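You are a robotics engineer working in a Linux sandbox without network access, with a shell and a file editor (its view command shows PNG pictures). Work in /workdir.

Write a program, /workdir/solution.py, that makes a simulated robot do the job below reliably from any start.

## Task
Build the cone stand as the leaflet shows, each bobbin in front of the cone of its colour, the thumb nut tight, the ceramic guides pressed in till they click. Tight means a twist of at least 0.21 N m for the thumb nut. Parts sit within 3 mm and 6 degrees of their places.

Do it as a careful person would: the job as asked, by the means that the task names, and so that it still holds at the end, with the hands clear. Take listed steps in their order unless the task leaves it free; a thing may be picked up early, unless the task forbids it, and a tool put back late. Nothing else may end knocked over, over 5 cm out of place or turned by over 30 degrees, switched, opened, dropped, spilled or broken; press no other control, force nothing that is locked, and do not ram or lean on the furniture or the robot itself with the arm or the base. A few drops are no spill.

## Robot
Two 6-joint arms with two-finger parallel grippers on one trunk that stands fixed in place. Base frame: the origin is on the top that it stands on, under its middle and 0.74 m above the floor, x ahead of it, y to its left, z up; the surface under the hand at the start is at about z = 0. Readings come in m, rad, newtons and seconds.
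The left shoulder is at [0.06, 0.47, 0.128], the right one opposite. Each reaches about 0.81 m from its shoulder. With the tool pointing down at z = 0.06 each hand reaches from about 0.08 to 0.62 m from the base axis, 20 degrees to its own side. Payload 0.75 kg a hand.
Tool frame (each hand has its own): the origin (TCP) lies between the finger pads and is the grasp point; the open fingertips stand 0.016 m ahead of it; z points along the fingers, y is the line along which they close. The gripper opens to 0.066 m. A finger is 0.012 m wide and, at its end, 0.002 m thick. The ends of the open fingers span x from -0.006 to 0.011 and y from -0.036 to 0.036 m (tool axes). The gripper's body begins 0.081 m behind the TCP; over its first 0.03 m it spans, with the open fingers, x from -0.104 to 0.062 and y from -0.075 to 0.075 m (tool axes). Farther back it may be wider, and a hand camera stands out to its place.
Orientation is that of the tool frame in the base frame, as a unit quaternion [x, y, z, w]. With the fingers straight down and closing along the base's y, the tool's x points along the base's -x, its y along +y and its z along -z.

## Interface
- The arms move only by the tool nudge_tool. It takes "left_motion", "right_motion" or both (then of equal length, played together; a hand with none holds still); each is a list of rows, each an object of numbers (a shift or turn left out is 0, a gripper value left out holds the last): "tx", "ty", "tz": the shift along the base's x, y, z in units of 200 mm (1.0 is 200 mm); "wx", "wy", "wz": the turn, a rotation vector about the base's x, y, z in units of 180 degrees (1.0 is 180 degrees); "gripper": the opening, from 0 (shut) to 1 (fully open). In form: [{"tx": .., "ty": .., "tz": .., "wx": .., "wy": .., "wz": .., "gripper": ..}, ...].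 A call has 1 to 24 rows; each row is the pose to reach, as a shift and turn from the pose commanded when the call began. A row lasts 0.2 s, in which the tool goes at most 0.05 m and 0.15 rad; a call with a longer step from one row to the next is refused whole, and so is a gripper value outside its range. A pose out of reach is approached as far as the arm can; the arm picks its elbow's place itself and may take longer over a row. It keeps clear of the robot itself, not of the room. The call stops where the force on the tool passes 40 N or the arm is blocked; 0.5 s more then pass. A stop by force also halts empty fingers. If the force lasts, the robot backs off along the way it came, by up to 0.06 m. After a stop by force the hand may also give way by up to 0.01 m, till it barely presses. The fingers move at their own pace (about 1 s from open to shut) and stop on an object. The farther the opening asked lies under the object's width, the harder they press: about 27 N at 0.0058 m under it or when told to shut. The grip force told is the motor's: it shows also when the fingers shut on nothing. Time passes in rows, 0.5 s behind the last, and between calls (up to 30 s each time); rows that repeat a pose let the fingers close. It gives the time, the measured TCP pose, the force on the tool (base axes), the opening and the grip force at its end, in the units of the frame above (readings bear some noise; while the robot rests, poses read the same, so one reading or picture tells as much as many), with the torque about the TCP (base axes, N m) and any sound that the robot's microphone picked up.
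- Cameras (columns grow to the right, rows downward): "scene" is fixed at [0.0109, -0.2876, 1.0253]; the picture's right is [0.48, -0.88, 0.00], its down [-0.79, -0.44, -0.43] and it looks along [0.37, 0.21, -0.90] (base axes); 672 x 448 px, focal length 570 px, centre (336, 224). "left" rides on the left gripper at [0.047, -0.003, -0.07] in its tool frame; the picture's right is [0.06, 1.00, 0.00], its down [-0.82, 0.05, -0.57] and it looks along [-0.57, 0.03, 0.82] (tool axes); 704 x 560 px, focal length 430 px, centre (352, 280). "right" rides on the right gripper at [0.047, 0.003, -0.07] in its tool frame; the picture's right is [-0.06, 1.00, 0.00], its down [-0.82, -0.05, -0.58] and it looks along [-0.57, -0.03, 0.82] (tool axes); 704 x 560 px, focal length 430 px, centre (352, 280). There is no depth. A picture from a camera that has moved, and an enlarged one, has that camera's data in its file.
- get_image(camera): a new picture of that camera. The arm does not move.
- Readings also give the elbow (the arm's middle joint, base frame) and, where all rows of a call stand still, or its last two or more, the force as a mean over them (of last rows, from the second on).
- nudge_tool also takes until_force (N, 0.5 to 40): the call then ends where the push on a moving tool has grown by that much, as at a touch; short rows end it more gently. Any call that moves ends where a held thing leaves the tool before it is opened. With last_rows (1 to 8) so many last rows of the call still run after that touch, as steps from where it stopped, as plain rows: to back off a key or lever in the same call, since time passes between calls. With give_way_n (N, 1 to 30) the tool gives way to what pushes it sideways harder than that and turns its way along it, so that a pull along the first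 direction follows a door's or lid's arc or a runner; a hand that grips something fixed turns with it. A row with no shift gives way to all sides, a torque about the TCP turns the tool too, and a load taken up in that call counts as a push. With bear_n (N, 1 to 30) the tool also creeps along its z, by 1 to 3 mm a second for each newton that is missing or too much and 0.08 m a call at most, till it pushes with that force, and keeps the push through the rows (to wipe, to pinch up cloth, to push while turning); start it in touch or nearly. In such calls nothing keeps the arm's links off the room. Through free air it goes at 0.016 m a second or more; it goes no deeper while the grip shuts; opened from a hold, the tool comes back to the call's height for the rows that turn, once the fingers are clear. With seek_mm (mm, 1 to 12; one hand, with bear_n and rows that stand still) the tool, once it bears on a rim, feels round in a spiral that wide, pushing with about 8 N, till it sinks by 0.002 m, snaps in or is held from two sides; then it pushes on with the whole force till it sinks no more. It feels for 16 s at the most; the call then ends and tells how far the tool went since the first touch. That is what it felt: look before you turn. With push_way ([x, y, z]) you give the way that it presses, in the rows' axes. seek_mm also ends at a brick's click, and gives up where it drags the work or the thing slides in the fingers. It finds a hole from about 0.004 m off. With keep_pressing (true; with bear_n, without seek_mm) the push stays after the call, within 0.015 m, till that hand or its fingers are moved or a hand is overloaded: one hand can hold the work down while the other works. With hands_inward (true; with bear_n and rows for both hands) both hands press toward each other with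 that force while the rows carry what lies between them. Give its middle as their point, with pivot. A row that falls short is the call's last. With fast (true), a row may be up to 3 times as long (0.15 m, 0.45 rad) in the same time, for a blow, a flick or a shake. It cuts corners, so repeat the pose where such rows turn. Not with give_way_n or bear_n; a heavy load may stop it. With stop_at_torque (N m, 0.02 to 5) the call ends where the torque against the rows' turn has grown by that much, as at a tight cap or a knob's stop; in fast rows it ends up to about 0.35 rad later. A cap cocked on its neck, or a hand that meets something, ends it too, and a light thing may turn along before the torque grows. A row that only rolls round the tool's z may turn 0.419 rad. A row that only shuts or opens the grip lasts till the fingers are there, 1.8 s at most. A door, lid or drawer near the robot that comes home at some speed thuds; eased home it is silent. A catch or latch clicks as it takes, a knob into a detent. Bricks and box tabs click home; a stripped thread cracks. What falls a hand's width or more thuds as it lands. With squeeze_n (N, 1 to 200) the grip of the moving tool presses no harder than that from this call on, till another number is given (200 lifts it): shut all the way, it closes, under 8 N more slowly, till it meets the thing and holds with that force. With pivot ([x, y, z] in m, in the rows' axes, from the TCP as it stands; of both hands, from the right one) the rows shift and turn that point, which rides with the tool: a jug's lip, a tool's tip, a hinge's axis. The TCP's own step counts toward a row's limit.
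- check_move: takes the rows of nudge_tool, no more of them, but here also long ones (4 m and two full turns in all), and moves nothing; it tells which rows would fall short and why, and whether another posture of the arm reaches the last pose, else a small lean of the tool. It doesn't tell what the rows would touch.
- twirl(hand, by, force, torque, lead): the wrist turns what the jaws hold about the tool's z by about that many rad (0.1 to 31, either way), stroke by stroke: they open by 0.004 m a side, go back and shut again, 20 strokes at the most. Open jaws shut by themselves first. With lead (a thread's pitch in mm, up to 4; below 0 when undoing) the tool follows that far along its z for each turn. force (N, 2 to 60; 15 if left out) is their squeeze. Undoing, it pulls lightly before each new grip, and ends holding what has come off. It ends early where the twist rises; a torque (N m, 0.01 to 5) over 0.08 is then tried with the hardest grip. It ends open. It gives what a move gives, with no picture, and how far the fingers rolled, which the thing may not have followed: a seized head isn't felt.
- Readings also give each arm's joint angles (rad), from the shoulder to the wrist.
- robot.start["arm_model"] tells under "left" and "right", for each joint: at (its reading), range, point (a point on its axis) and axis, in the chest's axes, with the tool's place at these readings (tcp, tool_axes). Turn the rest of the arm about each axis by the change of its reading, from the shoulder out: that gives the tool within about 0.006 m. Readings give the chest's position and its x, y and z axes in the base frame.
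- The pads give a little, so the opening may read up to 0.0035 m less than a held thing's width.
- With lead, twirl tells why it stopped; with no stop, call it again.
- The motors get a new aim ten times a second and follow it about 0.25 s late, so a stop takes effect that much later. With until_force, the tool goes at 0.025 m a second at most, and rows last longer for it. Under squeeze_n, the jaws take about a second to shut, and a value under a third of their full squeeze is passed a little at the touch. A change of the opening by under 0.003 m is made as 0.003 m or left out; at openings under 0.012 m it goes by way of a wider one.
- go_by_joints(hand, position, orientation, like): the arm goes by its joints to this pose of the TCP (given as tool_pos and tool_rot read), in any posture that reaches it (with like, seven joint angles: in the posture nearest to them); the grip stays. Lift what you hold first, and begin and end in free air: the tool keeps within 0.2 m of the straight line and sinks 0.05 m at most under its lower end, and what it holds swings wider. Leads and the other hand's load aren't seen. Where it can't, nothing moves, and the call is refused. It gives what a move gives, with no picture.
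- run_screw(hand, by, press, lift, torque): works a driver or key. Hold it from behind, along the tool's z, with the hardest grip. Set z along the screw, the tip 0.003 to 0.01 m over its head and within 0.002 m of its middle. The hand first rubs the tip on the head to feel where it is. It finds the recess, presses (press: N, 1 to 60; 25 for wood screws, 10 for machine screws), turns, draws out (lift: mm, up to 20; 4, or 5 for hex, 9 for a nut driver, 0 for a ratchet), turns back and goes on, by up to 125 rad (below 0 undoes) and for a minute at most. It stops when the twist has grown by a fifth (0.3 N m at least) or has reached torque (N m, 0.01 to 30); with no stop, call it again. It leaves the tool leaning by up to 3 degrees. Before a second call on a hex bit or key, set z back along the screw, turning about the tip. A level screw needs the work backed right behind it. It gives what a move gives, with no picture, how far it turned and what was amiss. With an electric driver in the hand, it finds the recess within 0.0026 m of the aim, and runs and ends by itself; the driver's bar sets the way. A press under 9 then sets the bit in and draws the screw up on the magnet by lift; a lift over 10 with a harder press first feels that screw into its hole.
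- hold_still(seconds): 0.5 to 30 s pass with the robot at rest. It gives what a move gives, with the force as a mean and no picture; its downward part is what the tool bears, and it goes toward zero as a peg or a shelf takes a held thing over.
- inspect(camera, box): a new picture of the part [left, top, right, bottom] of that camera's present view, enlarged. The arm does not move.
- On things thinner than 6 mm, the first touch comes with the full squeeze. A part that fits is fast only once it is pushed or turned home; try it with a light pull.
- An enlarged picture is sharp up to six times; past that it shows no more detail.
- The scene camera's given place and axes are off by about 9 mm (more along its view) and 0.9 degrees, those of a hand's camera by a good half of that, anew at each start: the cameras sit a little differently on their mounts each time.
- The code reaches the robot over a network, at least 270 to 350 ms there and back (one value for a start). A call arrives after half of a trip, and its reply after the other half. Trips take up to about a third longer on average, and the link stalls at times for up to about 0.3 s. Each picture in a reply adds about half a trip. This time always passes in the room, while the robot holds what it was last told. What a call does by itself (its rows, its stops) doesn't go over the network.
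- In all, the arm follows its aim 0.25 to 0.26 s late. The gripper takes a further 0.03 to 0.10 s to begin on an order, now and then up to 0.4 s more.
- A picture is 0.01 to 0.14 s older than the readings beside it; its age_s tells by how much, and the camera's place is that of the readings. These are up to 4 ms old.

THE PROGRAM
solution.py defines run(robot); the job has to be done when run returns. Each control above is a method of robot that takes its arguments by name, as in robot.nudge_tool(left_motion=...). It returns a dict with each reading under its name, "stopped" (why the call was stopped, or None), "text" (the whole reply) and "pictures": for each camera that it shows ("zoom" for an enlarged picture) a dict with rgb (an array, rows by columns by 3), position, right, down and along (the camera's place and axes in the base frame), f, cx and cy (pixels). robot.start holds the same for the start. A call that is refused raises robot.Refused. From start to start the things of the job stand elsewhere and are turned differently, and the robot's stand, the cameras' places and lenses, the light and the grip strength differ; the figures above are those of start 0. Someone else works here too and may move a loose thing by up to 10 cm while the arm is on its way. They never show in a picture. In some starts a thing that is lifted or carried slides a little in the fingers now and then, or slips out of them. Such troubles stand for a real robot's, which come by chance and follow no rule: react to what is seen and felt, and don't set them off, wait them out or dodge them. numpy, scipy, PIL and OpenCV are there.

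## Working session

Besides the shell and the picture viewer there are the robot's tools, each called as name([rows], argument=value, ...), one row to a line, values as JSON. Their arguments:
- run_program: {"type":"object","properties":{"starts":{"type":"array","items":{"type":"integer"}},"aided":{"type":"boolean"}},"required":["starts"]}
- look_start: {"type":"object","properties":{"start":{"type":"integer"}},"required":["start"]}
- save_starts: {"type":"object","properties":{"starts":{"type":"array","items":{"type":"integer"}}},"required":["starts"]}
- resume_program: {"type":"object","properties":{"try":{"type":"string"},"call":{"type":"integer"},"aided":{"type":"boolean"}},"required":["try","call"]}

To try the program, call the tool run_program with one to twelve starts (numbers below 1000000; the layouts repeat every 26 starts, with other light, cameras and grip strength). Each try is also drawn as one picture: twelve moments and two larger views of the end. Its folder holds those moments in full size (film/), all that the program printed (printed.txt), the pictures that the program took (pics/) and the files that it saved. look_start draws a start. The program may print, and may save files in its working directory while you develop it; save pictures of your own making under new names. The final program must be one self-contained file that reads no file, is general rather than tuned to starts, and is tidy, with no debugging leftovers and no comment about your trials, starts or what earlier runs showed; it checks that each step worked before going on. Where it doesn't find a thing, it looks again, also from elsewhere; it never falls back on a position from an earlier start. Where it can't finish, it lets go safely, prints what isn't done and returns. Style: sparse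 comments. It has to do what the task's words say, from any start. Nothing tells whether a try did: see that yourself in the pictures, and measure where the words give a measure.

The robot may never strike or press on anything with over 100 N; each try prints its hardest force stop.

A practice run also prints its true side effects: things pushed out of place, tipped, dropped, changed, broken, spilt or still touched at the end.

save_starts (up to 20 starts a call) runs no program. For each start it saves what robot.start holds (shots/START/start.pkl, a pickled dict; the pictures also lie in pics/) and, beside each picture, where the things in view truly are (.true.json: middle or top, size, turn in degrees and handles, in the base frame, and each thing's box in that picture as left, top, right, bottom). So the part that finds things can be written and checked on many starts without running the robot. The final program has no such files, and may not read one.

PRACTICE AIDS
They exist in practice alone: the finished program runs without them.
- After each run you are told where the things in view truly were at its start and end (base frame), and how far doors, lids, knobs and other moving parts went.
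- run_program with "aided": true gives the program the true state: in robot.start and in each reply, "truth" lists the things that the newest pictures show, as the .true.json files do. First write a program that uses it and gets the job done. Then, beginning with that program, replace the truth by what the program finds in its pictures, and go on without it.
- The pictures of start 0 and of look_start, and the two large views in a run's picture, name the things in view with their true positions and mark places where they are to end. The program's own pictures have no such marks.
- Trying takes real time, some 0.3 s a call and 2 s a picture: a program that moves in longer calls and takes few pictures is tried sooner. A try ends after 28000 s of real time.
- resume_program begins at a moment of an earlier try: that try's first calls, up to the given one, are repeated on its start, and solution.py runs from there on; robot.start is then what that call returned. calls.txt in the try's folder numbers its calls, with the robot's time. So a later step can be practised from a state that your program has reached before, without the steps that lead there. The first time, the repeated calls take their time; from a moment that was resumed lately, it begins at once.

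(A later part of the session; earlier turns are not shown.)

```bash
cd /workdir; cat src/j_handle.py
```

```text
# ---------------------------------------------------------------- handling things

SHOULDER = np.eye(6)[1]


class Handler(Planner):
    """Picks things up and sets them into their seats."""

    def __init__(self, robot):
        super().__init__(robot)
        self.worker, self.origin = self.right, None

    def glance(self, arm, thing, *slacks):
        """A close look, in which the thing has to show. It may have moved within the slacks, the least first."""
        view = self.look(arm)
        for slack in slacks or [None]:
            if slack is not None:
                self.recheck(view, thing, slack)
            shown, missing = self.track(view)
            if thing in shown:
                break
        else:
            raise Trouble(f'the {thing.kind} does not show where it should be')
        if self.base in missing and self.base.sought:
            raise Trouble('the base does not show where it should be')

    def see_load(self, arm):
        """The load may have slid or turned between the fingers."""
        part = arm.load
        pivot = TIP - part.local[:3, 3]
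        part.loosen(doubt((0.3, 0.05, 0.3), (0.1, 0.5, 0.1), pivot))
        self.glance(arm, part, doubt((4, 0.3, 4), (3, 12, 3), pivot), doubt((8, 0.5, 12), (5, 25, 5), pivot))

    def jostle(self, thing):
        """What has been touched may have shifted within its play."""
        if thing.large:
            thing.loosen(doubt((0.2, 0.2, 0) if thing is self.base else (1, 1, 0), (0, 0, 0.2)))
        else:
            for other in self.known():
                if other is thing or other.parent is thing:
                    other.loosen(doubt(0.2, (0.4, 0.4, 1.2)))
            if thing.parent is not None:
                self.jostle(thing.parent)

    def pick(self, arm, part, hold, spare):
        axes, rise = (part.T @ hold)[:3, :3], self.rise(part, part.T)
        slack = doubt((4, 4, 1), 3, part.T[:3, :3] @ part.shape.centre)

        def tool():
            return pose(apply(part.T, apply(hold, TIP)) - axes @ TIP, axes)

        above = max(apply(part.T, part.shape.skin)[:, 2].max() - apply(tool(), TIP)[2], 0) + 0.012
        self.use(arm)
        self.travel(arm, raised(tool(), above + 0.015), min(HOLDS[part.kind][1] * MM + spare + 2 * MM, arm.FULL))
        self.glance(arm, part, slack)
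        arm.settle(raised(tool(), above), 1.5 * MM)
        self.glance(arm, part, slack)
        arm.go(tool(), 0.012)
        if norm(gap(tool(), arm.tool)[:3]) > 5 * MM:
            raise Trouble(f'the fingers do not get round the {part.kind}')
        arm.settle(tool())
        self.origin = part.T, part.parent
        self.take_up(arm, part)
        self.jostle(self.origin[1] or self.trays[arm])
        self.lift(arm, rise)

    def take_up(self, arm, part):
        arm.grip(0, squeeze_n=SQUEEZE.get(part.kind, 200))
        if not arm.holds(part):
            raise Trouble(f'the fingers closed to {arm.opening / MM:.0f} mm on the {part.kind}')
        local = inv(arm.tool) @ part.T
        grip = apply(local, EZ * HOLDS[part.kind][0] * MM)
        local[1, 3] -= grip[1]
        part.reset(arm.hand, local, doubt((1, 0.3, 1), (1.5, 2, 1.5), grip * (1, 0, 1) - local[:3, 3]))
        if part.kind in SQUEEZE:
            part.shape = Squashed(part.shape, local[1, :3], arm.opening / HOLDS[part.kind][1] / MM)
        arm.load = part

    def aim(self, arm, seat, height, axes):
        """The tool pose, near these axes, that has the load in line with its seat and so far above it."""
        part, target = arm.load, seat.at(height)
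        R = axes @ part.local[:3, :3]
        R = turn_onto(R[:, 2], target[:3, 2]) @ R
        period = HOLDS[part.kind][2]
        if period:
            R = rot(target[:3, 2] * wrap(rotvec(target[:3, :3] @ R.T) @ target[:3, 2], period * DEG)) @ R
        return pose(target[:3, 3], R) @ inv(part.local)

    def bring(self, arm, seat):
        """Carries the load to just above a seat. Returns the hand's axes there."""
        part, axes = arm.load, None
        for _ in range(3):
            hold = inv(part.local)
            end = self.way_in(arm, part, hold, seat)[1]
            if end is None:
                raise NoWay(f'the {part.kind} cannot be set down as it is held')
            axes = (seat.at() @ end)[:3, :3]
            self.travel(arm, self.aim(arm, seat, seat.entry + 0.02, axes))
            self.see_load(arm)
            change = gap(inv(part.local), hold)
            if norm(change[:3]) < 4 * MM and norm(change[3:]) < 6 * DEG:
                break
        return axes

    def line_up(self, arm, seat, axes):
        """Joints that move together lag unevenly, so a dip is made by the shoulder alone. This puts the load on that arc."""
        for height in (6, 4, 6, 4):
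            path, mouth = arm.line(self.aim(arm, seat, seat.entry, axes)), seat.at(seat.entry)[:3, 3]
            if path is None:
                raise NoWay(f'the {arm.name} arm cannot reach the seat of the {arm.load.kind}')
            arc = arm.jacobian(path[-1] + arm.offset, mouth)[:3, 1]
            arm.follow([path[-1] + SHOULDER * height * MM / arc[2]])
            miss = arm.load.T[:3, 3] - mouth
            if norm(miss - arc * miss[2] / arc[2]) < 0.7 * MM:
                break

    def dip(self, arm, seat, swirl):
        """Down into the seat; a swirl first rubs the load lightly round on the rim."""
        J, start = arm.jacobian(arm.q + arm.offset, arm.load.T[:3, 3])[:3, :3], seat.offset(arm.load)[2]
        turns = np.linspace(0, 1, 17 if swirl else 0)
        steps = [(seat.entry - 4 * MM * t, swirl * min(3 * t, 1) * rot(EZ * 4 * np.pi * t)[0]) for t in turns]
        depth = max(seat.entry - 0.007, min(seat.drop, seat.entry - 0.006))
        steps += [(height, np.zeros(3)) for height in spaced(steps[-1][0] if steps else start, depth, 0.004)[1:]]
        arm.follow([arm.q + SHOULDER * (height - start) / J[2, 1] + np.pad(np.linalg.solve(J, aside), (0, 3))
                    for height, aside in steps], learn=False)

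    def mate(self, arm, seat):
        """Feels the load into its seat: line up, dip in, and where it lands on a rim, look again."""
        part, axes = arm.load, self.bring(arm, seat)
        arm.go(self.aim(arm, seat, seat.entry + 0.01, axes), 0.008)
        for swirl in (0, 0, 1.2, 0, 2, 1.2, 2.8, 2):
            self.see_load(arm)
            self.line_up(arm, seat, axes)
            self.dip(arm, seat, swirl * MM)
            if seat.offset(part)[2] < seat.entry - 3 * MM:
                self.see_load(arm)
                if seat.offset(part)[2] < seat.entry - 2.5 * MM and self.slide_home(arm, seat, axes):
                    return
            self.jostle(seat.parent)
            arm.go(self.aim(arm, seat, seat.entry + 0.008, axes), 0.008, learn=False)
        raise Trouble(f'the {part.kind} does not go in')

    def open_width(self, arm, part):
        return min((HOLDS[part.kind][1] + 6) * MM, arm.FULL)

    def lowest(self, arm, seat, axes):
        """The least height over its seat at which the load can be let go with room for the fingers."""
        opening = self.open_width(arm, arm.load)
        return next((height for height in spaced(seat.drop, seat.drop + 0.012, MM)
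                     if self.hand_room(arm, self.aim(arm, seat, height, axes), opening) > 0.3 * seat.drop), seat.drop)

    def slide_home(self, arm, seat, axes):
        for extra in (0, 2, 5):
            low = self.lowest(arm, seat, axes)
            if seat.offset(arm.load)[2] < low + 1.5 * MM + 0.2 * seat.drop:
                return True
            arm.go(self.aim(arm, seat, low - extra * MM, axes), 0.01, learn=False)
            self.see_load(arm)
        return seat.offset(arm.load)[2] < self.lowest(arm, seat, axes) + 2.5 * MM

    def let_go(self, arm, T, cov, parent=None):
        part, arm.load = arm.load, None
        for _ in range(3):
            arm.grip(self.open_width(arm, part))
            if arm.opening > self.open_width(arm, part) - 3 * MM:
                break
            arm.grip(0)
            self.lift(arm, 0.006)
        part.put(T, cov, parent)
        part.shape = SHAPES[part.kind]
        self.lift(arm, max(apply(T, part.shape.skin)[:, 2].max() - apply(arm.tool, TIP)[2], 0) + 0.02)

    def lay_down(self, arm, spot):
        part, axes = arm.load, self.bring(arm, spot)
        arm.go(self.aim(arm, spot, spot.drop + 6 * MM, axes), 0.01)
        arm.go(self.aim(arm, spot, spot.drop, axes), 0.004, learn=False)
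        self.let_go(arm, raised(part.T, spot.T[2, 3] - part.T[2, 3]), doubt((2, 2, 1), 3))

    def put_aside(self, arm):
        """Puts the load back into its block, or down on any free place."""
        part = arm.load
        if part.kind in SLENDER:
            home = Seat(self.trays[part.arm], *part.home, SLENDER[part.kind])
            if self.way_in(arm, part, inv(part.local), home)[1] is not None:
                self.mate(arm, home)
                return self.release(arm, part, home)
        for drop in (0, 4 * MM, 10 * MM):
            for place in islice(self.places(arm, part), 8):
                for spot in self.standing(arm, part, place, drop) + self.lying(arm, part, place, drop):
                    if self.way_in(arm, part, inv(part.local), spot)[1] is not None:
                        return self.lay_down(arm, spot)
        raise NoWay(f'there is no place to lay the {part.kind} down')

    def release(self, arm, part, seat):
        self.let_go(arm, seat.at() @ flat_pose(0, 0, 0, seat.turn(part)), doubt((0.3, 0.3, 1.5), 1.0), seat.parent)
        self.check_seated(arm, part, seat)

    def release_centred(self, arm, part, seat):
        """For a part with much play in its seat."""
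        for near in spaced(0.8, 1.5, 0.1) * MM:
            offset = seat.offset(part)
            if norm(offset[:2]) < near:
                break
            arm.go(self.aim(arm, seat, np.clip(offset[2] + MM / 2, seat.drop, 0.006), arm.tool[:3, :3]), 0.004, learn=False)
            self.see_load(arm)
        self.let_go(arm, seat.at() @ pose(seat.offset(part) * (1, 1, 0)), doubt(1.5, 1.0), seat.parent)
        self.check_seated(arm, part, seat)

    def release_turned(self, arm, part, seat):
        """Tightening the nut will drag the guide arm round, so it is first turned the other way within its play."""
        for _ in range(3):
            short = 3.2 * DEG - seat.turn(part)
            if short < 0.7 * DEG:
                break
            arm.go(part.T @ flat_pose(0, 0, 0, short) @ inv(part.local), 0.004, learn=False)
            self.see_load(arm)
        self.release(arm, part, seat)

    def check_seated(self, arm, part, seat):
        self.jostle(seat.parent)
        self.glance(arm, part, doubt((1, 1, 8), 4))
        if not seat.has(part):
            raise Trouble(f'the {part.kind} sits {norm(seat.offset(part)) / MM:.0f} mm off its place')

    def note_loss(self, arm, seat):
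        """A thing that has slipped out is first sought where it would fall to."""
        part, arm.load = arm.load, None
        part.shape = SHAPES[part.kind]
        x, y, _ = part.middle
        for T, parent in (self.origin, (seat.at(), seat.parent)):
            if norm(apply(T, part.shape.centre)[:2] - (x, y)) < 0.015:
                return part.put(T, doubt((2, 2, 3), 2), parent)
        part.put(resting(part.shape, 0, 0, x, y, self.level_at(x, y)), doubt(5, 5))
        part.known = False

    def clicked(self, part):
        """A guide that has clicked home is fast, and must not be pulled at."""
        return part.kind == 'guide' and any(arm.clicked for arm in self.arms)

    def recover(self, arm, part, seat):
        """Brings the hand back to free air, holding the part only if it truly is in the fingers."""
        if arm.load and self.clicked(part):
            self.let_go(arm, seat.at(), doubt(0.5, 1), seat.parent)
        if arm.load:
            arm.grip(0)
            if not arm.holds(part):
                self.note_loss(arm, seat)
        if arm.load:
            self.lift(arm, self.rise(part, part.T))
        else:
            arm.grip(min(max(arm.opening + 6 * MM, (HOLDS[part.kind][1] + 8) * MM), arm.FULL))
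            self.lift(arm, 0.05)

    def fetch(self, part, seat):
        """Gets the part into a hand that can seat it. Returns that arm, or None where the part is in its seat."""
        for trip in range(5):
            if not self.clicked(part):
                self.locate(part)
            if self.clicked(part) or seat.has(part):
                return part.put(seat.at() @ flat_pose(0, 0, 0, seat.turn(part)), doubt(0.7, 1.0), seat.parent)
            arm, (hold, spare), goal = self.choose(part, seat, trip < 3)
            self.worker = arm
            self.pick(arm, part, hold, spare)
            if goal is seat:
                return arm
            self.lay_down(arm, goal)
        raise Trouble(f'the {part.kind} cannot be brought into reach')

    def fit_part(self, part, seat, finish):
        """Seats a part, taking it up again after any mishap."""
        failures, self.worker = 0, part.arm
        for _ in range(10):
            try:
                self.find_strays()
                if self.worker.load and failures % 2 == 0:
                    self.put_aside(self.worker)
                arm = self.worker if self.worker.load else self.fetch(part, seat)
                if arm:
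                    self.mate(arm, seat)
                    finish(arm, part, seat)
                part.fitted = True
                return
            except Trouble as trouble:
                print(f'{trouble}; trying again')
                self.barred.append(self.aimed)
                failures = failures + 1 if self.worker.load else 0
                try:
                    self.recover(self.worker, part, seat)
                except Trouble:
                    self.recover(self.worker, part, seat)
        raise Lost(f'the {part.kind} could not be fitted')
```

```bash
cd /workdir; cat src/e_arm.py src/g_hands.py
```

```text
# ---------------------------------------------------------------- arms

class Trouble(Exception):
    """A step did not go as planned."""


class NoWay(Trouble):
    """A move cannot be made; nothing has moved."""


class Lost(Exception):
    """The job cannot go on."""


class Lag:
    """Learns by how much each joint trails its aim: an offset of the command, each joint's sag and its friction."""

    OFFSET = np.repeat([5 * MM, 0.012], 3) ** 2
    SAG = (np.array([2, 10, 5, 3, 4, 2]) * 1e-3) ** 2
    FRICTION = (np.array([1, 5, 2, 1, 1, 1]) * 1e-3) ** 2

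    def __init__(self):
        self.x = np.r_[np.zeros(12), np.array([2.5, 17, 7, 2, 4, 3]) * 1e-3]
        self.P = np.diag(np.r_[self.OFFSET, self.SAG, self.FRICTION])

    @staticmethod
    def terms(T, J, way):
        inverse = np.linalg.inv(J)
        return np.hstack([inverse[:, :3], inverse[:, 3:] @ T[:3, :3], np.eye(6), np.diag(way)])

    def lead(self, T, J, way):
        return self.terms(T, J, way) @ self.x

    def wander(self, share):
        self.P += share * np.diag(np.r_[np.zeros(6), self.SAG, 0.5 * self.FRICTION])

    def restart(self):
        """After a stop the robot's command is the measured pose."""
        self.x[:6] = self.P[:6] = self.P[:, :6] = 0
        self.P[:6, :6] = 0.3 * np.diag(self.OFFSET)
        self.wander(0.5)

    def learn(self, T, J, way, trailed, stuck):
        H, scatter = self.terms(T, J, way), np.linalg.inv(J) * np.repeat([0.7 * MM, 0.005], 3)
        noise = scatter @ scatter.T + np.diag((0.3 * self.x[12:] * stuck) ** 2)
        gain = self.P @ H.T @ np.linalg.inv(H @ self.P @ H.T + noise)
        self.x += gain @ np.clip(trailed - H @ self.x, -0.03, 0.03)
        self.x[12:] = np.clip(self.x[12:], 1e-3, 0.03)
        self.P -= gain @ H @ self.P


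class Arm(Frame):
    """One arm. Its error as a frame is that of its joint readings; `hand` takes up what these don't explain."""

    JOINTS = [0, 1, 3, 4, 5, 6]
    FULL = 0.066
    SLACK = doubt(0.8, 0.15)

    def __init__(self, robot, belief, name):
        self.robot, self.name = robot, name
        model, chest = robot.start['arm_model'][name], np.array(robot.start['chest position'])
        self.limits = np.array(model['range'])[self.JOINTS]
        self.points = np.array(model['point'])[self.JOINTS] + chest
        self.axes = unit(np.array(model['axis'])[self.JOINTS])
        self.home = pose(model['tcp'] + chest, Rotation.from_matrix(np.transpose(model['tool_axes'])).as_matrix())
        self.q = self.q_home = np.array(model['at'])[self.JOINTS]
        self.shoulder = self.points[1]
        self.offset, self.lag = np.zeros(6), Lag()
        J = self.jacobian(self.q)[:3]
        self.prior = np.linalg.inv(np.eye(6) / (3 * DEG) ** 2 + J.T @ J / (5 * MM) ** 2)
        super().__init__(belief, None, np.eye(4), self.prior)
        self.mount = inv(self.home) @ camera_pose(robot.start['pictures'][name])
        self.hand = Frame(belief, self, np.eye(4), self.SLACK)
        self.camera = Frame(belief, self.hand, self.mount, doubt(6, 0.5))
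        self.fingers = Thing(belief, 'fingers')
        self.fingers.put(self.hand.T, doubt(0.3, 0.2), self.hand)
        self.load, self.parked, self.clicked = None, False, False
        self.read(robot.start)
        self.command = self.fk(self.q)

    @property
    def T(self):
        return self.fk(self.q + self.offset)

    @property
    def tool(self):
        return self.hand.T

    def motion(self, point):
        M = np.zeros((6, len(self.belief.P)))
        M[:, self.slot] = self.jacobian(self.q + self.offset, point)
        return M

    def correct(self, step):
        self.offset = self.offset + step

    def chain(self, q):
        T, origins, axes = np.eye(4), [], []
        for p, a, turn in zip(self.points, self.axes, q - self.q_home):
            origins.append(T[:3, :3] @ p + T[:3, 3])
            axes.append(T[:3, :3] @ a)
            R = rot(a * turn)
            T = T @ pose(p - R @ p, R)
        return T @ self.home, np.array(origins), np.array(axes)

    def fk(self, q):
        return self.chain(q)[0]

    def tool_at(self, q):
        return self.fk(q + self.offset) @ self.hand.local

    def jacobian(self, q, point=None):
        T, origins, axes = self.chain(q)
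        return np.vstack([np.cross(axes, (T[:3, 3] if point is None else point) - origins).T, axes.T])

    def ik(self, T, q):
        for _ in range(25):
            now, origins, axes = self.chain(q)
            e = gap(T, now)
            if norm(e) < 1e-5:
                return q
            J = np.vstack([np.cross(axes, now[:3, 3] - origins).T, axes.T])
            step = np.linalg.solve(J.T @ J + 1e-5 * np.eye(6), J.T @ e)
            q = q + step * min(1, 0.5 / norm(step))
        return None

    def stretch(self, T):
        """How far the wrist stands from the shoulder."""
        return norm(T[:3, 3] - 0.2 * T[:3, 2] - self.shoulder)

    def bearing(self, point):
        return float(np.arctan2(point[1] - self.shoulder[1], point[0] - self.shoulder[0]))

    def joints_for(self, T, seed=None):
        """The readings at which the tool truly stands at T, or None where it can't."""
        if self.stretch(T) > 0.592:
            return None
        if seed is None:
            seed = np.array([0, 0.2, 1.2, 0, 1.7, 0])
            seed[0] = self.q_home[0] + self.axes[0, 2] * (self.bearing(T[:3, 3] - 0.2 * T[:3, 2]) - self.bearing(self.home[:3, 3]))
            now, _, axes = self.chain(seed)
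            seed[5] = rotvec(turn_onto(T[:3, 2], now[:3, 2]) @ T[:3, :3] @ now[:3, :3].T) @ axes[5]
        q = self.ik(T @ inv(self.hand.local), seed + self.offset)
        if q is None:
            return None
        q = q - self.offset
        low, high = self.limits[:, 0] + 0.05, self.limits[:, 1] - 0.05
        low[2], high[2], low[4] = 0.4, 2.7, 0.25
        return q if (q > low).all() and (q < high).all() else None

    def line(self, goal, q=None, step=0.03, turn=0.1):
        """Joint readings along a straight line to the goal, or None where it leaves the arm's reach."""
        q = self.q if q is None else q
        start, path = self.tool_at(q), []
        d = gap(goal, start)
        n = int(max(1, np.ceil(norm(d[:3]) / step), np.ceil(norm(d[3:]) / turn)))
        for i in range(1, n + 1):
            q = self.joints_for(shifted(start, d * i / n), q)
            if q is None:
                return None
            path.append(q)
        return path

    def stand_at(self, q):
        kept = np.exp(-norm(q - self.q) / 0.8 - 0.003)
        self.hand.local = shifted(np.eye(4), gap(self.hand.local, np.eye(4)) * kept)
        self.hand.fade(kept, (1 - kept ** 2) * self.SLACK)
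        self.q = q

    def read(self, reply):
        key = self.name + '_'
        T = pose(reply[key + 'tool_pos'], Rotation.from_quat(reply[key + 'tool_rot']).as_matrix())
        coarse = np.array(reply[key + 'joint angles'])[self.JOINTS]
        weight = np.r_[np.full(3, 1 / 0.1e-3), np.full(3, 1 / 0.7e-3)]
        J = self.jacobian(coarse) * weight[:, None]
        self.stand_at(coarse + np.linalg.solve(J.T @ J + np.eye(6) / 1e-3 ** 2, J.T @ (gap(T, self.fk(coarse)) * weight)))
        self.opening = reply[key + 'opening']
        self.force = np.array(reply.get(key + 'mean force', reply[key + 'ft_force']))
        self.twist = float(np.array(reply[key + 'torque']) @ T[:3, 2])
        self.clicked |= any(word in str(reply.get('heard')) for word in ('snap', 'click'))

    def view(self, picture):
        q = self.ik(camera_pose(picture) @ inv(self.mount), self.q)
        self.stand_at(self.q if q is None else q)
        self.fingers.shape = finger_shape(self.opening)
        return View(picture, self.camera)

    def hide_fingers(self, view):
        mask = np.zeros((view.h, view.w), np.uint8)
        for side in (-1, 1):
            uv = view.project(apply(self.fingers.T, finger_points(FINGER_OUTLINE, self.opening, side) * MM))
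            cv2.fillPoly(mask, [np.rint(uv).astype(np.int32)], 1)
            cv2.polylines(mask, [np.rint(uv).astype(np.int32)], True, 1, int(3 + view.f / 70))
        view.blocked = mask > 0
        return view

    def send(self, aims, grip=None, **options):
        """Plays joint aims as rows. Returns why it stopped, or None."""
        poses, last = [], self.command
        for q in aims:
            T = self.fk(q)
            d = gap(T, last)
            n = int(max(1, np.ceil(norm(d[:3]) / 0.049), np.ceil(norm(d[3:]) / 0.147)))
            poses += [shifted(last, d * i / n) for i in range(1, n + 1)]
            last = T
        while poses:
            rows = []
            for T in poses[:24]:
                d = gap(T, self.command)
                if rows and norm(d[3:]) > 2.9:
                    break
                rows.append(dict(zip(('tx', 'ty', 'tz', 'wx', 'wy', 'wz'), map(float, np.r_[d[:3] / 0.2, d[3:] / np.pi]))))
                if grip is not None:
                    rows[-1]['gripper'] = float(np.clip(grip / self.FULL, 0, 1))
            stopped = self.play(rows, poses[len(rows) - 1], **options)
            poses = poses[len(rows):]
            if stopped:
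                return stopped
        return None

    def play(self, rows, command, **options):
        try:
            reply = self.robot.nudge_tool(**{self.name + '_motion': rows}, **options)
        except self.robot.Refused as refusal:
            raise Trouble(f'a move of the {self.name} arm was refused: {refusal}')
        self.read(reply)
        self.command, self.parked = command, False
        if reply['stopped']:
            self.command = self.fk(self.q)
            self.lag.restart()
        return reply['stopped']

    def swing(self, q):
        """Lets the robot find its own way by the joints."""
        T = self.fk(q)
        try:
            self.read(self.robot.go_by_joints(hand=self.name, position=T[:3, 3].tolist(), like=np.insert(q, 2, 0).tolist(),
                                              orientation=Rotation.from_matrix(T[:3, :3]).as_quat().tolist()))
        except self.robot.Refused as refusal:
            raise Trouble(f'the {self.name} arm is stuck: {refusal}')
        self.command = self.fk(self.q)
        self.lag.restart()

    def grip(self, opening, **options):
        self.play([{'gripper': float(np.clip(opening / self.FULL, 0, 1))}] * 2, self.command, **options)

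    def holds(self, part):
        give = 9 if part.kind in SQUEEZE else 4.5
        return -give < self.opening / MM - HOLDS[part.kind][1] < 3.5

    def led(self, q, way):
        return q + self.lag.lead(self.fk(q), self.jacobian(q), way)

    def follow(self, path, grip=None, learn=True, idle=0.0, **options):
        """Follows joint readings, leading each joint by its lag, but for those that turn less than `idle` in all.
        Learns from the move unless it is one in touch."""
        aims, way, before = [], np.zeros(6), self.q
        busy = np.ptp([before] + path, axis=0) >= idle
        for q0, q in zip([before] + path, path):
            way = np.where(busy & (np.abs(q - q0) > 2e-4), np.clip((q - q0) / 1.5e-3, -1, 1), way)
            aims.append(self.led(q, way))
        stopped = self.send(aims + [aims[-1], self.led(path[-1], 0.5 * way)], grip, **options)
        self.lag.wander(0.015 + 0.3 * min(norm((self.q - before)[:5]), 1.5))
        if learn and not stopped:
            stuck = np.abs(self.q - before) < 1e-3
            self.lag.learn(self.fk(self.q), self.jacobian(self.q), way, aims[-1] - self.q, stuck)
        if self.load and ('left the tool' in str(stopped) or not self.holds(self.load)):
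            raise Trouble(f'the {self.load.kind} slipped in the fingers')
        return stopped

    def go(self, goal, step=0.03, **options):
        path = self.line(goal, step=step, turn=3.3 * step)
        if path is None:
            raise NoWay(f'the {self.name} arm cannot reach {np.round(goal[:3, 3], 3)}')
        return self.follow(path, **options)

    def settle(self, goal, across=0.8 * MM, tries=4):
        for _ in range(tries):
            d = gap(goal, self.tool)
            if norm(d[:2]) < across and abs(d[2]) < 1.5 * across and norm(d[3:]) < 0.8 * DEG:
                break
            self.go(goal, 0.015)
# ---------------------------------------------------------------- moving about

def raised(T, height):
    return pose(EZ * height) @ T


class Hands(Eyes):
    """Finds free ways for the hands and what they hold."""

    REST_LEVEL = 0.26

    def __init__(self, robot):
        super().__init__(robot)
        self.pole = unit(np.array(robot.start['pictures']['scene']['position']) - 0.08 * EZ)
        self.aimed, self.barred = np.eye(4), []

    def fixed_room(self, P):
        """How far each point is from the camera's pole and the feet of the robot."""
        up = P - 0.08 * EZ
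        over2 = np.maximum(up[:, 2], 0) ** 2
        pole = np.sqrt(np.einsum('ij,ij->i', up, up) - np.maximum(up @ self.pole, 0) ** 2 + 1e-9) - 0.03
        foot = np.sqrt(P[:, 0] ** 2 + P[:, 1] ** 2 + over2) - 0.05
        x, y, _ = self.left.shoulder
        feet = np.sqrt((P[:, 0] - x) ** 2 + (np.abs(P[:, 1]) - y) ** 2 + over2) - 0.11
        return np.minimum(np.minimum(pole, foot), feet)

    def leaflet_room(self, P):
        """The leaflet is taken to lean just behind the farthest thing that has been found."""
        return (self.back - P[:, 0]) * np.cos(27 * DEG) + P[:, 2] * np.sin(27 * DEG)

    def level_at(self, x, y):
        for thing, top in [(self.base, PLATE_TOP)] + [(tray, TRAY_TOP) for tray in self.trays.values()]:
            if thing.known and (np.abs(apply(inv(thing.T), (x, y, 0))[:2]) < thing.shape.high[:2]).all():
                return thing.T[2, 3] + top * MM
        return 0.0

    def ill_luck(self, T):
        """How often the hand has had trouble when it came this way."""
        return sum(norm(T[:2, 3] - B[:2, 3]) < 0.03 and np.trace(T[:3, :3].T @ B[:3, :3]) > 2.85 for B in self.barred)

    def room(self, P, margin=0.0, ignore=()):
        """How far points keep from the fixed and the known things, beyond a margin; 30 mm at the most."""
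        margin = margin + np.zeros(len(P))
        open_air = P[:, 2] if 'leaflet' in ignore else np.minimum(P[:, 2], self.leaflet_room(P))
        least = min(0.03, (np.minimum(self.fixed_room(P), open_air) - margin).min())
        columns = np.ascontiguousarray(P.T)
        low, high, widest = columns.min(1), columns.max(1), margin.max()
        for thing in self.known():
            T, shape = thing.T, thing.shape
            middle = T[:3, :3] @ shape.centre + T[:3, 3]
            if thing not in ignore and np.maximum(low - middle, middle - high).max() - shape.radius - widest < least:
                local = T[:3, :3].T @ (columns - T[:3, 3:])
                near = np.maximum(shape.low[:, None] - local, local - shape.high[:, None]).max(0) - margin < least
                if near.any():
                    least = min(least, (shape.distance(local.T[near]) - margin[near]).min())
        return least

    def hand_room(self, arm, T, opening, ignore=(), q=None):
        P, margin = hand_points(opening)
        P = apply(T, P)
        if q is not None:
            joints = arm.chain(q)[1]
            P = np.vstack([P, np.linspace(joints[2], T[:3, 3] - 0.2 * T[:3, 2], 10)])
            margin = np.r_[margin, np.full(10, 0.045)]
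        return self.room(P, margin, (*ignore, arm.load))

    def way_room(self, arm, q, opening):
        T = arm.tool_at(q)
        room = self.hand_room(arm, T, opening, q=q)
        if arm.load:
            room = min(room, self.room(apply(T @ arm.load.local, arm.load.shape.skin), ignore=[arm.load]))
        return room

    def lifted(self, arm, q, level):
        """A way straight up to a level, drawn in towards the shoulder where the arm is too short."""
        T = arm.tool_at(q)
        if level <= T[2, 3]:
            return [q]
        inwards = unit((arm.shoulder - T[:3, 3]) * (1, 1, 0))
        for pull in (0, 0.015, 0.03, 0.06, 0.1):
            path = arm.line(pose(inwards * pull + EZ * (level - T[2, 3])) @ T, q)
            if path:
                return [q] + path
        return None

    def leg(self, arm, q, level, aside):
        path = self.lifted(arm, q, level)
        if path and any(aside):
            more = arm.line(pose(aside) @ arm.tool_at(path[-1]), path[-1])
            return more and path + path[-1:] + more
        return path

    def route(self, arm, goal, opening, wanted=0.016):
        """Up, across and down again, as low as leaves room; with a step aside where that is needed."""
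        ends = [self.way_room(arm, q, opening) for q in (arm.q, goal)]
        best, lowest = (-1.0, None), min(arm.tool[2, 3], arm.tool_at(goal)[2, 3])
        inwards = np.sign(arm.shoulder[1])
        for aside, level in product(((0, 0, 0), (0.05, 0, 0), (0, 0.06 * inwards, 0), (-0.05, 0, 0)), np.arange(lowest, 0.37, 0.025)):
            up, down = self.leg(arm, arm.q, level, aside), self.leg(arm, goal, level, aside)
            if not up or not down:
                continue
            d = gap(arm.tool_at(down[-1]), arm.tool_at(up[-1]))
            n = int(max(1, np.ceil(norm(d[:3]) / 0.03), np.ceil(np.abs(down[-1] - up[-1]).max() / 0.11)))
            across = list(np.linspace(up[-1], down[-1], n + 1)[1:])
            needs = [(q, min([wanted] + [ends[0] + 0.004 * (i + 1)] * (len(up) == 1) + [ends[1] + 0.004 * (n - i - 1)] * (len(down) == 1)))
                     for i, q in enumerate(across)]
            needs += [(q, min(end - MM, wanted / 2)) for leg, end in zip((up, down), ends) for q in leg[1:]]
            spare = 1.0
            for q, need in needs:
                spare = min(spare, self.way_room(arm, q, opening) - need)
                if spare < best[0] + 0.1 * MM:
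                    break
            else:
                best = spare, up[1:] + up[1:][-1:] + across + down[::-1][:-1] + down[:len(down) > 1]
                if spare > -0.1 * MM:
                    break
        if best[0] < -wanted / 2:
            raise NoWay(f'no free way for the {arm.name} hand')
        return best[1]

    def travel(self, arm, goal, opening=None):
        opening, q = None if arm.load else opening, arm.joints_for(goal)
        if q is None:
            raise NoWay(f'the {arm.name} arm cannot reach {np.round(goal[:3, 3], 3)}')
        self.aimed = goal
        stopped = arm.follow(self.route(arm, q, max(arm.opening, opening or 0)), opening)
        if stopped:
            raise Trouble(f'the {arm.name} hand was stopped on its way: {stopped}')
        if np.abs(arm.q - q).max() > 0.15:
            self.lift(arm, 0.1)
            arm.swing(arm.joints_for(self.rest_pose(arm)))
            raise Trouble(f'the {arm.name} hand did not get where it was sent')

    def lift(self, arm, height, opening=None):
        for share in (1, 0.6, 0.3):
            path = self.lifted(arm, arm.q, arm.tool[2, 3] + share * height)
            if path:
                return arm.follow(path, opening)
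        return None

    def rest_pose(self, arm):
        return pose(arm.shoulder * (1, 0.9, 0) + (0.17, 0, self.REST_LEVEL), hand_axes(0.0))

    def park(self, arm):
        if not arm.parked:
            self.travel(arm, self.rest_pose(arm), arm.FULL)
            arm.parked = True

    def use(self, arm):
        """Gets the other arm out of the way."""
        self.park(self.left if arm is self.right else self.right)

    def viewpoints(self, arm, target, distance):
        """Free poses from which the camera has the target well before it, the handiest first."""
        poses, others = [], [Body(t.shape, t.T) for t in self.known() if not t.large and norm(t.middle - target) > 0.015]
        for turn in np.array([0, -30, 30, -60, 60, -90, 90]) * DEG:
            for tilt in np.array([0, 15, 30]) * DEG:
                R = hand_axes(0.6 * arm.bearing(target) + turn, tilt)
                eye = target - R @ (-np.sin(20 * DEG), 0, np.cos(20 * DEG)) * distance
                T = pose(eye - R @ arm.camera.local[:3, 3], R)
                if 0.27 < arm.stretch(T) < 0.575 and T[0, 3] > 0.08:
                    hidden = first_hit(others, eye, (target - eye)[None])[0] < 0.95
                    poses.append((abs(turn) + 2 * tilt + 2 * hidden + self.ill_luck(T), T))
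        for _, T in sorted(poses, key=lambda p: p[0]):
            q = arm.joints_for(T)
            if q is not None and self.way_room(arm, q, arm.FULL) > 0.02:
                yield T
```

```bash
cd /workdir; cat src/f_eyes.py src/i_plan.py
```

```text
# ---------------------------------------------------------------- looking

class Eyes:
    """Keeps the belief in step with what the hand cameras show."""

    def __init__(self, robot):
        self.robot, self.belief = robot, Belief()
        self.left, self.right = self.arms = [Arm(robot, self.belief, name) for name in ('left', 'right')]
        self.things, self.back = [], 0.495
        self.wood = {arm.camera: WOOD for arm in self.arms}
        self.base = self.add('base')
        self.trays = {arm: self.add(arm.name + ' tray') for arm in self.arms}

    def add(self, kind):
        self.things.append(Thing(self.belief, kind))
        return self.things[-1]

    def known(self):
        return [t for t in self.things if t.known]

    def picture(self, arm, box=None):
        if box is None:
            return self.robot.get_image(camera=arm.name)['pictures'][arm.name]
        return self.robot.inspect(camera=arm.name, box=[int(v) for v in box])['pictures']['zoom']

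    def look(self, arm, box=None):
        return arm.hide_fingers(arm.view(self.picture(arm, box)))

    def arm_of(self, view):
        return next(arm for arm in self.arms if arm.camera is view.camera)

    def zoom(self, view, point, size):
        """An enlarged picture of what lies round a point of this view."""
        view.T = view.camera.T
        half = np.clip(size * view.f / norm(point - view.T[:3, 3]) / view.h, 0.09, 0.5) * np.array([view.w, view.h])
        middle = np.clip(view.project(point), half, (view.w, view.h) - half)
        return self.look(self.arm_of(view), np.r_[middle - half, middle + half])

    def compare(self, view, things, absent=()):
        """A fit of these things to the view; other known things only hide them."""
        L, G = self.belief.factor(np.vstack([f.motion(f.T[:3, 3]) for f in [view.camera, *things]]))
        bodies = [Body(t.shape, t.T, L[6 * i + 6:6 * i + 12]) for i, t in enumerate(things)]
        bodies += [Body(t.shape, t.T, traced=False) for t in self.known() if t not in things and t not in absent]
        view.T = view.camera.T
        fit = Fit(view, bodies, L[:6])
        fit.gain = G
        return fit

    def accept(self, fit):
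        self.belief.update(fit.gain, fit.z, fit.cov)
        fit.view.T = fit.view.camera.T

    def find_fingers(self, arm, picture):
        fit = self.compare(arm.view(picture), [arm.fingers]).solve(14, 0.85)
        if fit.score > 0.75:
            self.accept(fit)
        return fit.score > 0.75

    def colour_of(self, fit, thing, body):
        """The likeliest of the thing's colours and how well it is met."""
        tones = surface_tones(fit.view, fit.bodies, body) - self.wood[fit.view.camera]
        if len(tones) < 5:
            return thing.colour, None
        colours = COLOURS[thing.kind]
        name = min(colours, key=lambda name: norm((tones.mean(0) - colours[name])[1:]))
        return name, float(np.quantile(likeness(tones, thing.kind, name), 0.7))

    def in_view(self, view, thing):
        P = apply(thing.T, thing.shape.skin[::3])
        return (view.clear(view.project(P)) & ((P - view.T[:3, 3]) @ view.T[:3, 2] > 0.02)).mean()

    def vagueness(self, view, thing):
        """By how much the thing may stand elsewhere, as the camera sees it."""
        H = (thing.motion(thing.middle) - view.camera.motion(thing.middle))[:3]
        return float(np.sqrt(np.trace(H @ self.belief.P @ H.T)))

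    def sift(self, view, things, tries):
        """Fits the things, leaving out those that don't show. Returns the fit, those in it and the rest."""
        least = {t: 0.55 if t.large and self.vagueness(view, t) > 4 * MM else 0.4 for t in things}
        missing = []
        while things:
            fit = self.compare(view, things, missing).solve(tries, 0.65)
            poor = [t for t, b in zip(things, fit.bodies) if not self.convincing(fit, t, b, least[t]) and b.seen > 8]
            if not poor:
                return fit, things, missing
            missing += poor
            things = [t for t in things if t not in poor]
        return None, [], missing

    def track(self, view):
        """Fits known things to the view. Returns those that it shows and those that are not where they were."""
        view.T = view.camera.T
        shares = {t: self.in_view(view, t) for t in self.known()}
        slivers = [t for t in shares if t.large and shares[t] < 0.15 and self.vagueness(view, t) > 3 * MM]
        things = [t for t in shares if shares[t] > 0.02 and not any(t.rides_on(s) for s in slivers)]
        anchors = [t for t in things if t.large and shares[t] > 0.25]
        result = self.sift(view, things, 3)
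        supports = np.array([t.support for t in anchors])
        if (supports < 0.55).any():
            before = self.belief.P.copy()
            self.doubt_all(view, anchors)
            wide = self.sift(view, things, 5)
            gains = np.array([t.support for t in anchors]) - supports
            if gains.sum() > 0.15 and (supports + gains)[gains.argmax()] > 0.62:
                result = wide
            else:
                self.belief.P = before
        fit, things, missing = result
        if fit:
            self.accept(fit)
            self.note_wood(fit, things)
        view.T = view.camera.T
        shown = [t for i, t in enumerate(things) if fit.bodies[i].seen > 8]
        for thing in missing:
            thing.sought |= thing.large and thing.support < 0.3 and shares[thing] > 0.2
        return shown, missing

    def doubt_all(self, view, anchors):
        """Allows for an earlier misfit of the arm or of the large things."""
        arm = self.arm_of(view)
        arm.loosen(0.15 * arm.prior)
        for thing in anchors:
            thing.loosen(doubt((6, 6, 0.5), (0.1, 0.1, 2)))

    def recheck(self, view, thing, slack):
        """Lets a thing move within the slack where it then fits the view clearly better."""
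        near = self.compare(view, [thing]).solve()
        before = self.belief.P.copy()
        thing.loosen(slack)
        far = self.compare(view, [thing]).solve(1 if near.score > 0.75 else 5, 0.7)
        if far.score > max(near.score + 0.07, 0.5):
            self.accept(far)
        else:
            self.belief.P = before

    def convincing(self, fit, thing, body, least):
        colour, met = self.colour_of(fit, thing, body)
        grain = 3 * max(fit.view.floor - 0.015, 0)
        thing.support = body.support + grain + (0 if met is None else 0.3 * min(met - 0.5, 0))
        if thing.support > least + 0.1 and thing.colour is None:
            thing.colour = colour
        return thing.support > least and (thing.colour in (None, colour) or thing.fitted or thing.parent is self.arm_of(fit.view).hand)

    def note_wood(self, fit, things):
        for thing, body in zip(things, fit.bodies):
            if thing in self.trays.values():
                tones = surface_tones(fit.view, fit.bodies, body, 14)
                if len(tones) > 30:
                    self.wood[fit.view.camera] = np.median(tones, 0)
# ---------------------------------------------------------------- choosing holds

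def heading_of(tool):
    return float(np.arctan2(-tool[0, 1], tool[1, 1]))


def hold_on(part, R, upturned):
    """The tool's pose in the part's axes. The nut is held on the wrist's axis."""
    height = UPTURNED[part.kind] if upturned and part.kind in UPTURNED else HOLDS[part.kind][0]
    return pose(EZ * height * MM - R @ (TIP * (part.kind != 'nut', 1, 1)), R)


class Seat:
    """Where a part goes on its parent. It meets the parent `entry` above that and is let go `drop` above; in mm."""

    def __init__(self, parent, x, y, z, entry, drop=0.0):
        self.parent, self.local = parent, pose(np.array([x, y, z]) * MM)
        self.entry, self.drop = entry * MM, drop * MM

    def at(self, height=0.0):
        return self.parent.T @ self.local @ pose(EZ * height)

    def offset(self, part):
        return apply(inv(self.at()), part.T[:3, 3])

    def turn(self, part):
        """By how much the part is turned in the seat, where that makes a difference."""
        period = HOLDS[part.kind][2] * DEG
        return wrap(yaw_of(inv(self.at()) @ part.T), period) if period else 0.0

    def has(self, part):
        lean = angle_between(part.axis, self.at()[:3, 2])
        offset = self.offset(part)
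        return norm(offset) < 2.6 * MM and norm(offset[:2]) < 1.8 * MM and max(lean, abs(self.turn(part))) < 5.5 * DEG


class Spot:
    """A free place to lay a part down."""

    def __init__(self, T, drop=0.0):
        self.T, self.entry, self.drop = T, drop + 0.02, drop

    def at(self, height=0.0):
        return raised(self.T, height)


class Planner(Finder):
    """Chooses how to hold things. A hold that leaves no room for error costs more than is fair."""

    FAIR = 3.5

    def rough_cost(self, arm, tool, rise):
        stretch = max(arm.stretch(tool), arm.stretch(raised(tool, rise)))
        if stretch > 0.588 or tool[2, 2] > -0.45 or abs(tool[2, 1]) > 0.55:
            return np.inf
        away = abs(wrap(heading_of(tool) - arm.bearing(tool[:3, 3])))
        return (0.5 * np.arccos(min(-tool[2, 2], 1)) + abs(tool[2, 1]) + 0.4 * away + 25 * max(stretch - 0.55, 0)
                + self.FAIR * (stretch > 0.582))

    def tight_cost(self, arm, thing, tool, rise, opening):
        """How cramped a grasp is; infinite where the hand can't get there and straight up from there."""
        body = self.room(apply(tool, BODY_POINTS), ignore=[thing])
        tips = self.room(apply(tool, hand_points(opening)[0][len(BODY_POINTS):]), ignore=[thing])
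        q = arm.joints_for(tool) if body > 4 * MM and tips > -0.5 * MM else None
        if q is None or arm.joints_for(raised(tool, rise), q) is None:
            return np.inf
        if any(self.hand_room(arm, raised(tool, h), opening, [thing], q) < -0.5 * MM for h in spaced(0, rise, 0.025)):
            return np.inf
        marginal = body < 8 * MM or q[4] < 0.4 or np.abs(arm.limits - q[:, None]).min() < 0.16
        return (0.3 * max(2 - tips / MM, 0) + 0.06 * max(25 - body / MM, 0) + self.FAIR * marginal + self.ill_luck(tool)
                + 3 * max(0.8 - q[4], 0) + 3 * max(q[4] - 2.0, 0) + 2 * max(abs(q[5]) - 2.6, 0))

    def cheapest(self, arm, thing, T, holds, rise, opening, bound=np.inf):
        """The cost and the best of these holds on a thing at T, if it beats the bound."""
        best = None
        for rough, hold in sorted(((self.rough_cost(arm, T @ h, rise), h) for h in holds), key=lambda c: c[0]):
            if rough >= bound:
                break
            cost = rough + self.tight_cost(arm, thing, T @ hold, rise, min(opening, arm.FULL))
            if cost < bound:
                bound, best = cost, hold
        return (np.inf if best is None else bound), best

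    def holds_round(self, part, T, hold):
        """The holds that are the same as this one, as the part looks the same when turned."""
        period = HOLDS[part.kind][2]
        level = 0 if period else np.arctan2(T[2, 1], T[2, 0]) - np.arctan2(hold[1, 1], hold[0, 1]) + np.pi / 2
        return [flat_pose(0, 0, 0, level + a) @ hold for a in np.arange(0, 360, period or 15) * DEG]

    def way_in(self, arm, part, hold, seat, bound=np.inf):
        T = seat.at(seat.drop)
        return self.cheapest(arm, part, T, self.holds_round(part, T, hold), seat.entry - seat.drop + 0.02,
                             (HOLDS[part.kind][1] + 6) * MM, bound)

    def plan(self, arm, part, T, seat, most):
        """A hold that serves both for taking the part at T and for seating it, or None."""
        leans = [angle_between(pose_[:3, 2], EZ) for pose_ in (T, seat.at())]
        tilts = np.arange(-172.5, 181, 7.5) * DEG
        seated = isinstance(seat, Seat)
        if seated and part.kind == 'nut':
            tilts = tilts[np.abs(tilts) < 10 * DEG]

        def awkward(tilt):
            """The nut is best turned upright, and the camera has to see a part from the side."""
            return seated * (8 * abs(tilt) if part.kind == 'nut' else np.clip(-5 * tilt, 0, 1))

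        def least(tilt):
            return 0.5 * sum(abs(abs(tilt) - lean) for lean in leans) + awkward(tilt)

        rise = self.rise(part, T)
        for spare in (12, 7):
            bound, best = most, None
            for tilt in sorted(tilts, key=least):
                if least(tilt) >= bound or max(abs(abs(tilt) - lean) for lean in leans) > 63 * DEG:
                    continue
                holds = self.holds_round(part, T, hold_on(part, hand_axes(0.0, tilt), T[2, 2] < -0.7))
                cost, hold = self.cheapest(arm, part, T, holds, rise, (HOLDS[part.kind][1] + spare) * MM, bound)
                if hold is not None:
                    cost += awkward(tilt)
                    cost += self.way_in(arm, part, hold, seat, bound - cost)[0]
                    if cost < bound:
                        bound, best = cost, (hold, spare * MM)
            if best:
                return best
        return None

    def rise(self, part, T):
        """How far the part has to be lifted to come free."""
        P = apply(T, part.shape.skin)
        return next((h for h in spaced(0.045, 0.125, 0.01) if self.room(P + EZ * h, ignore=[part]) > 0.008), 0.045)

    def places(self, arm, part):
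        """Free places on the trays or the table with room for the part, the handiest first."""
        grid = [(x, y) for x in spaced(0.15, 0.42, 0.03) for y in spaced(-0.57, 0.33, 0.03)]
        size = min(norm(part.shape.high - part.shape.low) / 2 + 0.015, 0.06)
        disc = np.array([(r * np.cos(a), r * np.sin(a)) for r in spaced(0, size, 0.01) for a in spaced(0, 6, 0.4)])
        given = []
        for place in sorted(np.array(grid), key=lambda p: abs(norm(p - arm.shoulder[:2]) - 0.36) + 0.1 * abs(p[1])):
            level = self.level_at(*place)
            if (all(norm(place - other) > 0.07 for other in given)
                    and self.room(np.c_[place + disc, np.full(len(disc), level + 3 * MM)], ignore=[part]) > 2.5 * MM
                    and all(abs(self.level_at(*p) - level) < MM for p in place + disc[-16:])):
                given.append(place)
                yield (*place, level)

    def standing(self, arm, part, place, drop=0.0):
        return [] if part.kind in SLENDER else [Spot(resting(part.shape, arm.bearing(place), 0, *place), drop)]

    def lying(self, arm, part, place, drop=0.0):
        poses = [resting(part.shape, arm.bearing(place) + turn * DEG, tilt * DEG, *place)
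                 for tilt in TILTS.get(part.kind, ()) if 80 < tilt < 180 for turn in (180, 0, 90, -90)]
        return [Spot(T, drop) for T in poses if self.room(apply(raised(T, 0.008), part.shape.skin), ignore=[part]) > 0.007]

    def stopovers(self, part, seat, most):
        """Spots from which the part can go on: standing ones, then lying ones."""
        arm, upright = part.arm, []
        for place in islice(self.places(arm, part), 4):
            for spot in self.standing(arm, part, place):
                if self.plan(arm, part, spot.T, seat, most):
                    upright.append(spot)
                    yield spot
        for place in islice(self.places(arm, part), 4 * (part.axis[2] < 0.7)):
            for spot in self.lying(arm, part, place)[:2]:
                if any(self.plan(arm, part, spot.T, goal, most) for goal in upright[:1] + [seat]):
                    yield spot

    def choose(self, part, seat, fussy):
        """The arm, hold and goal for the part's next trip: straight to its seat, or to a spot from which it can get there."""
        arms = sorted(self.arms, key=lambda arm: arm is not part.arm)
        for most in (self.FAIR, np.inf) if fussy else (np.inf,):
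            for arm in arms[:1 if part.kind == 'nut' else 2]:
                plan = self.plan(arm, part, part.T, seat, most)
                if plan:
                    return arm, plan, seat
            for spot in self.stopovers(part, seat, most):
                for arm in arms:
                    plan = self.plan(arm, part, part.T, spot, most)
                    if plan:
                        return arm, plan, spot
        raise NoWay(f'no hand can get at the {part.kind}')
```

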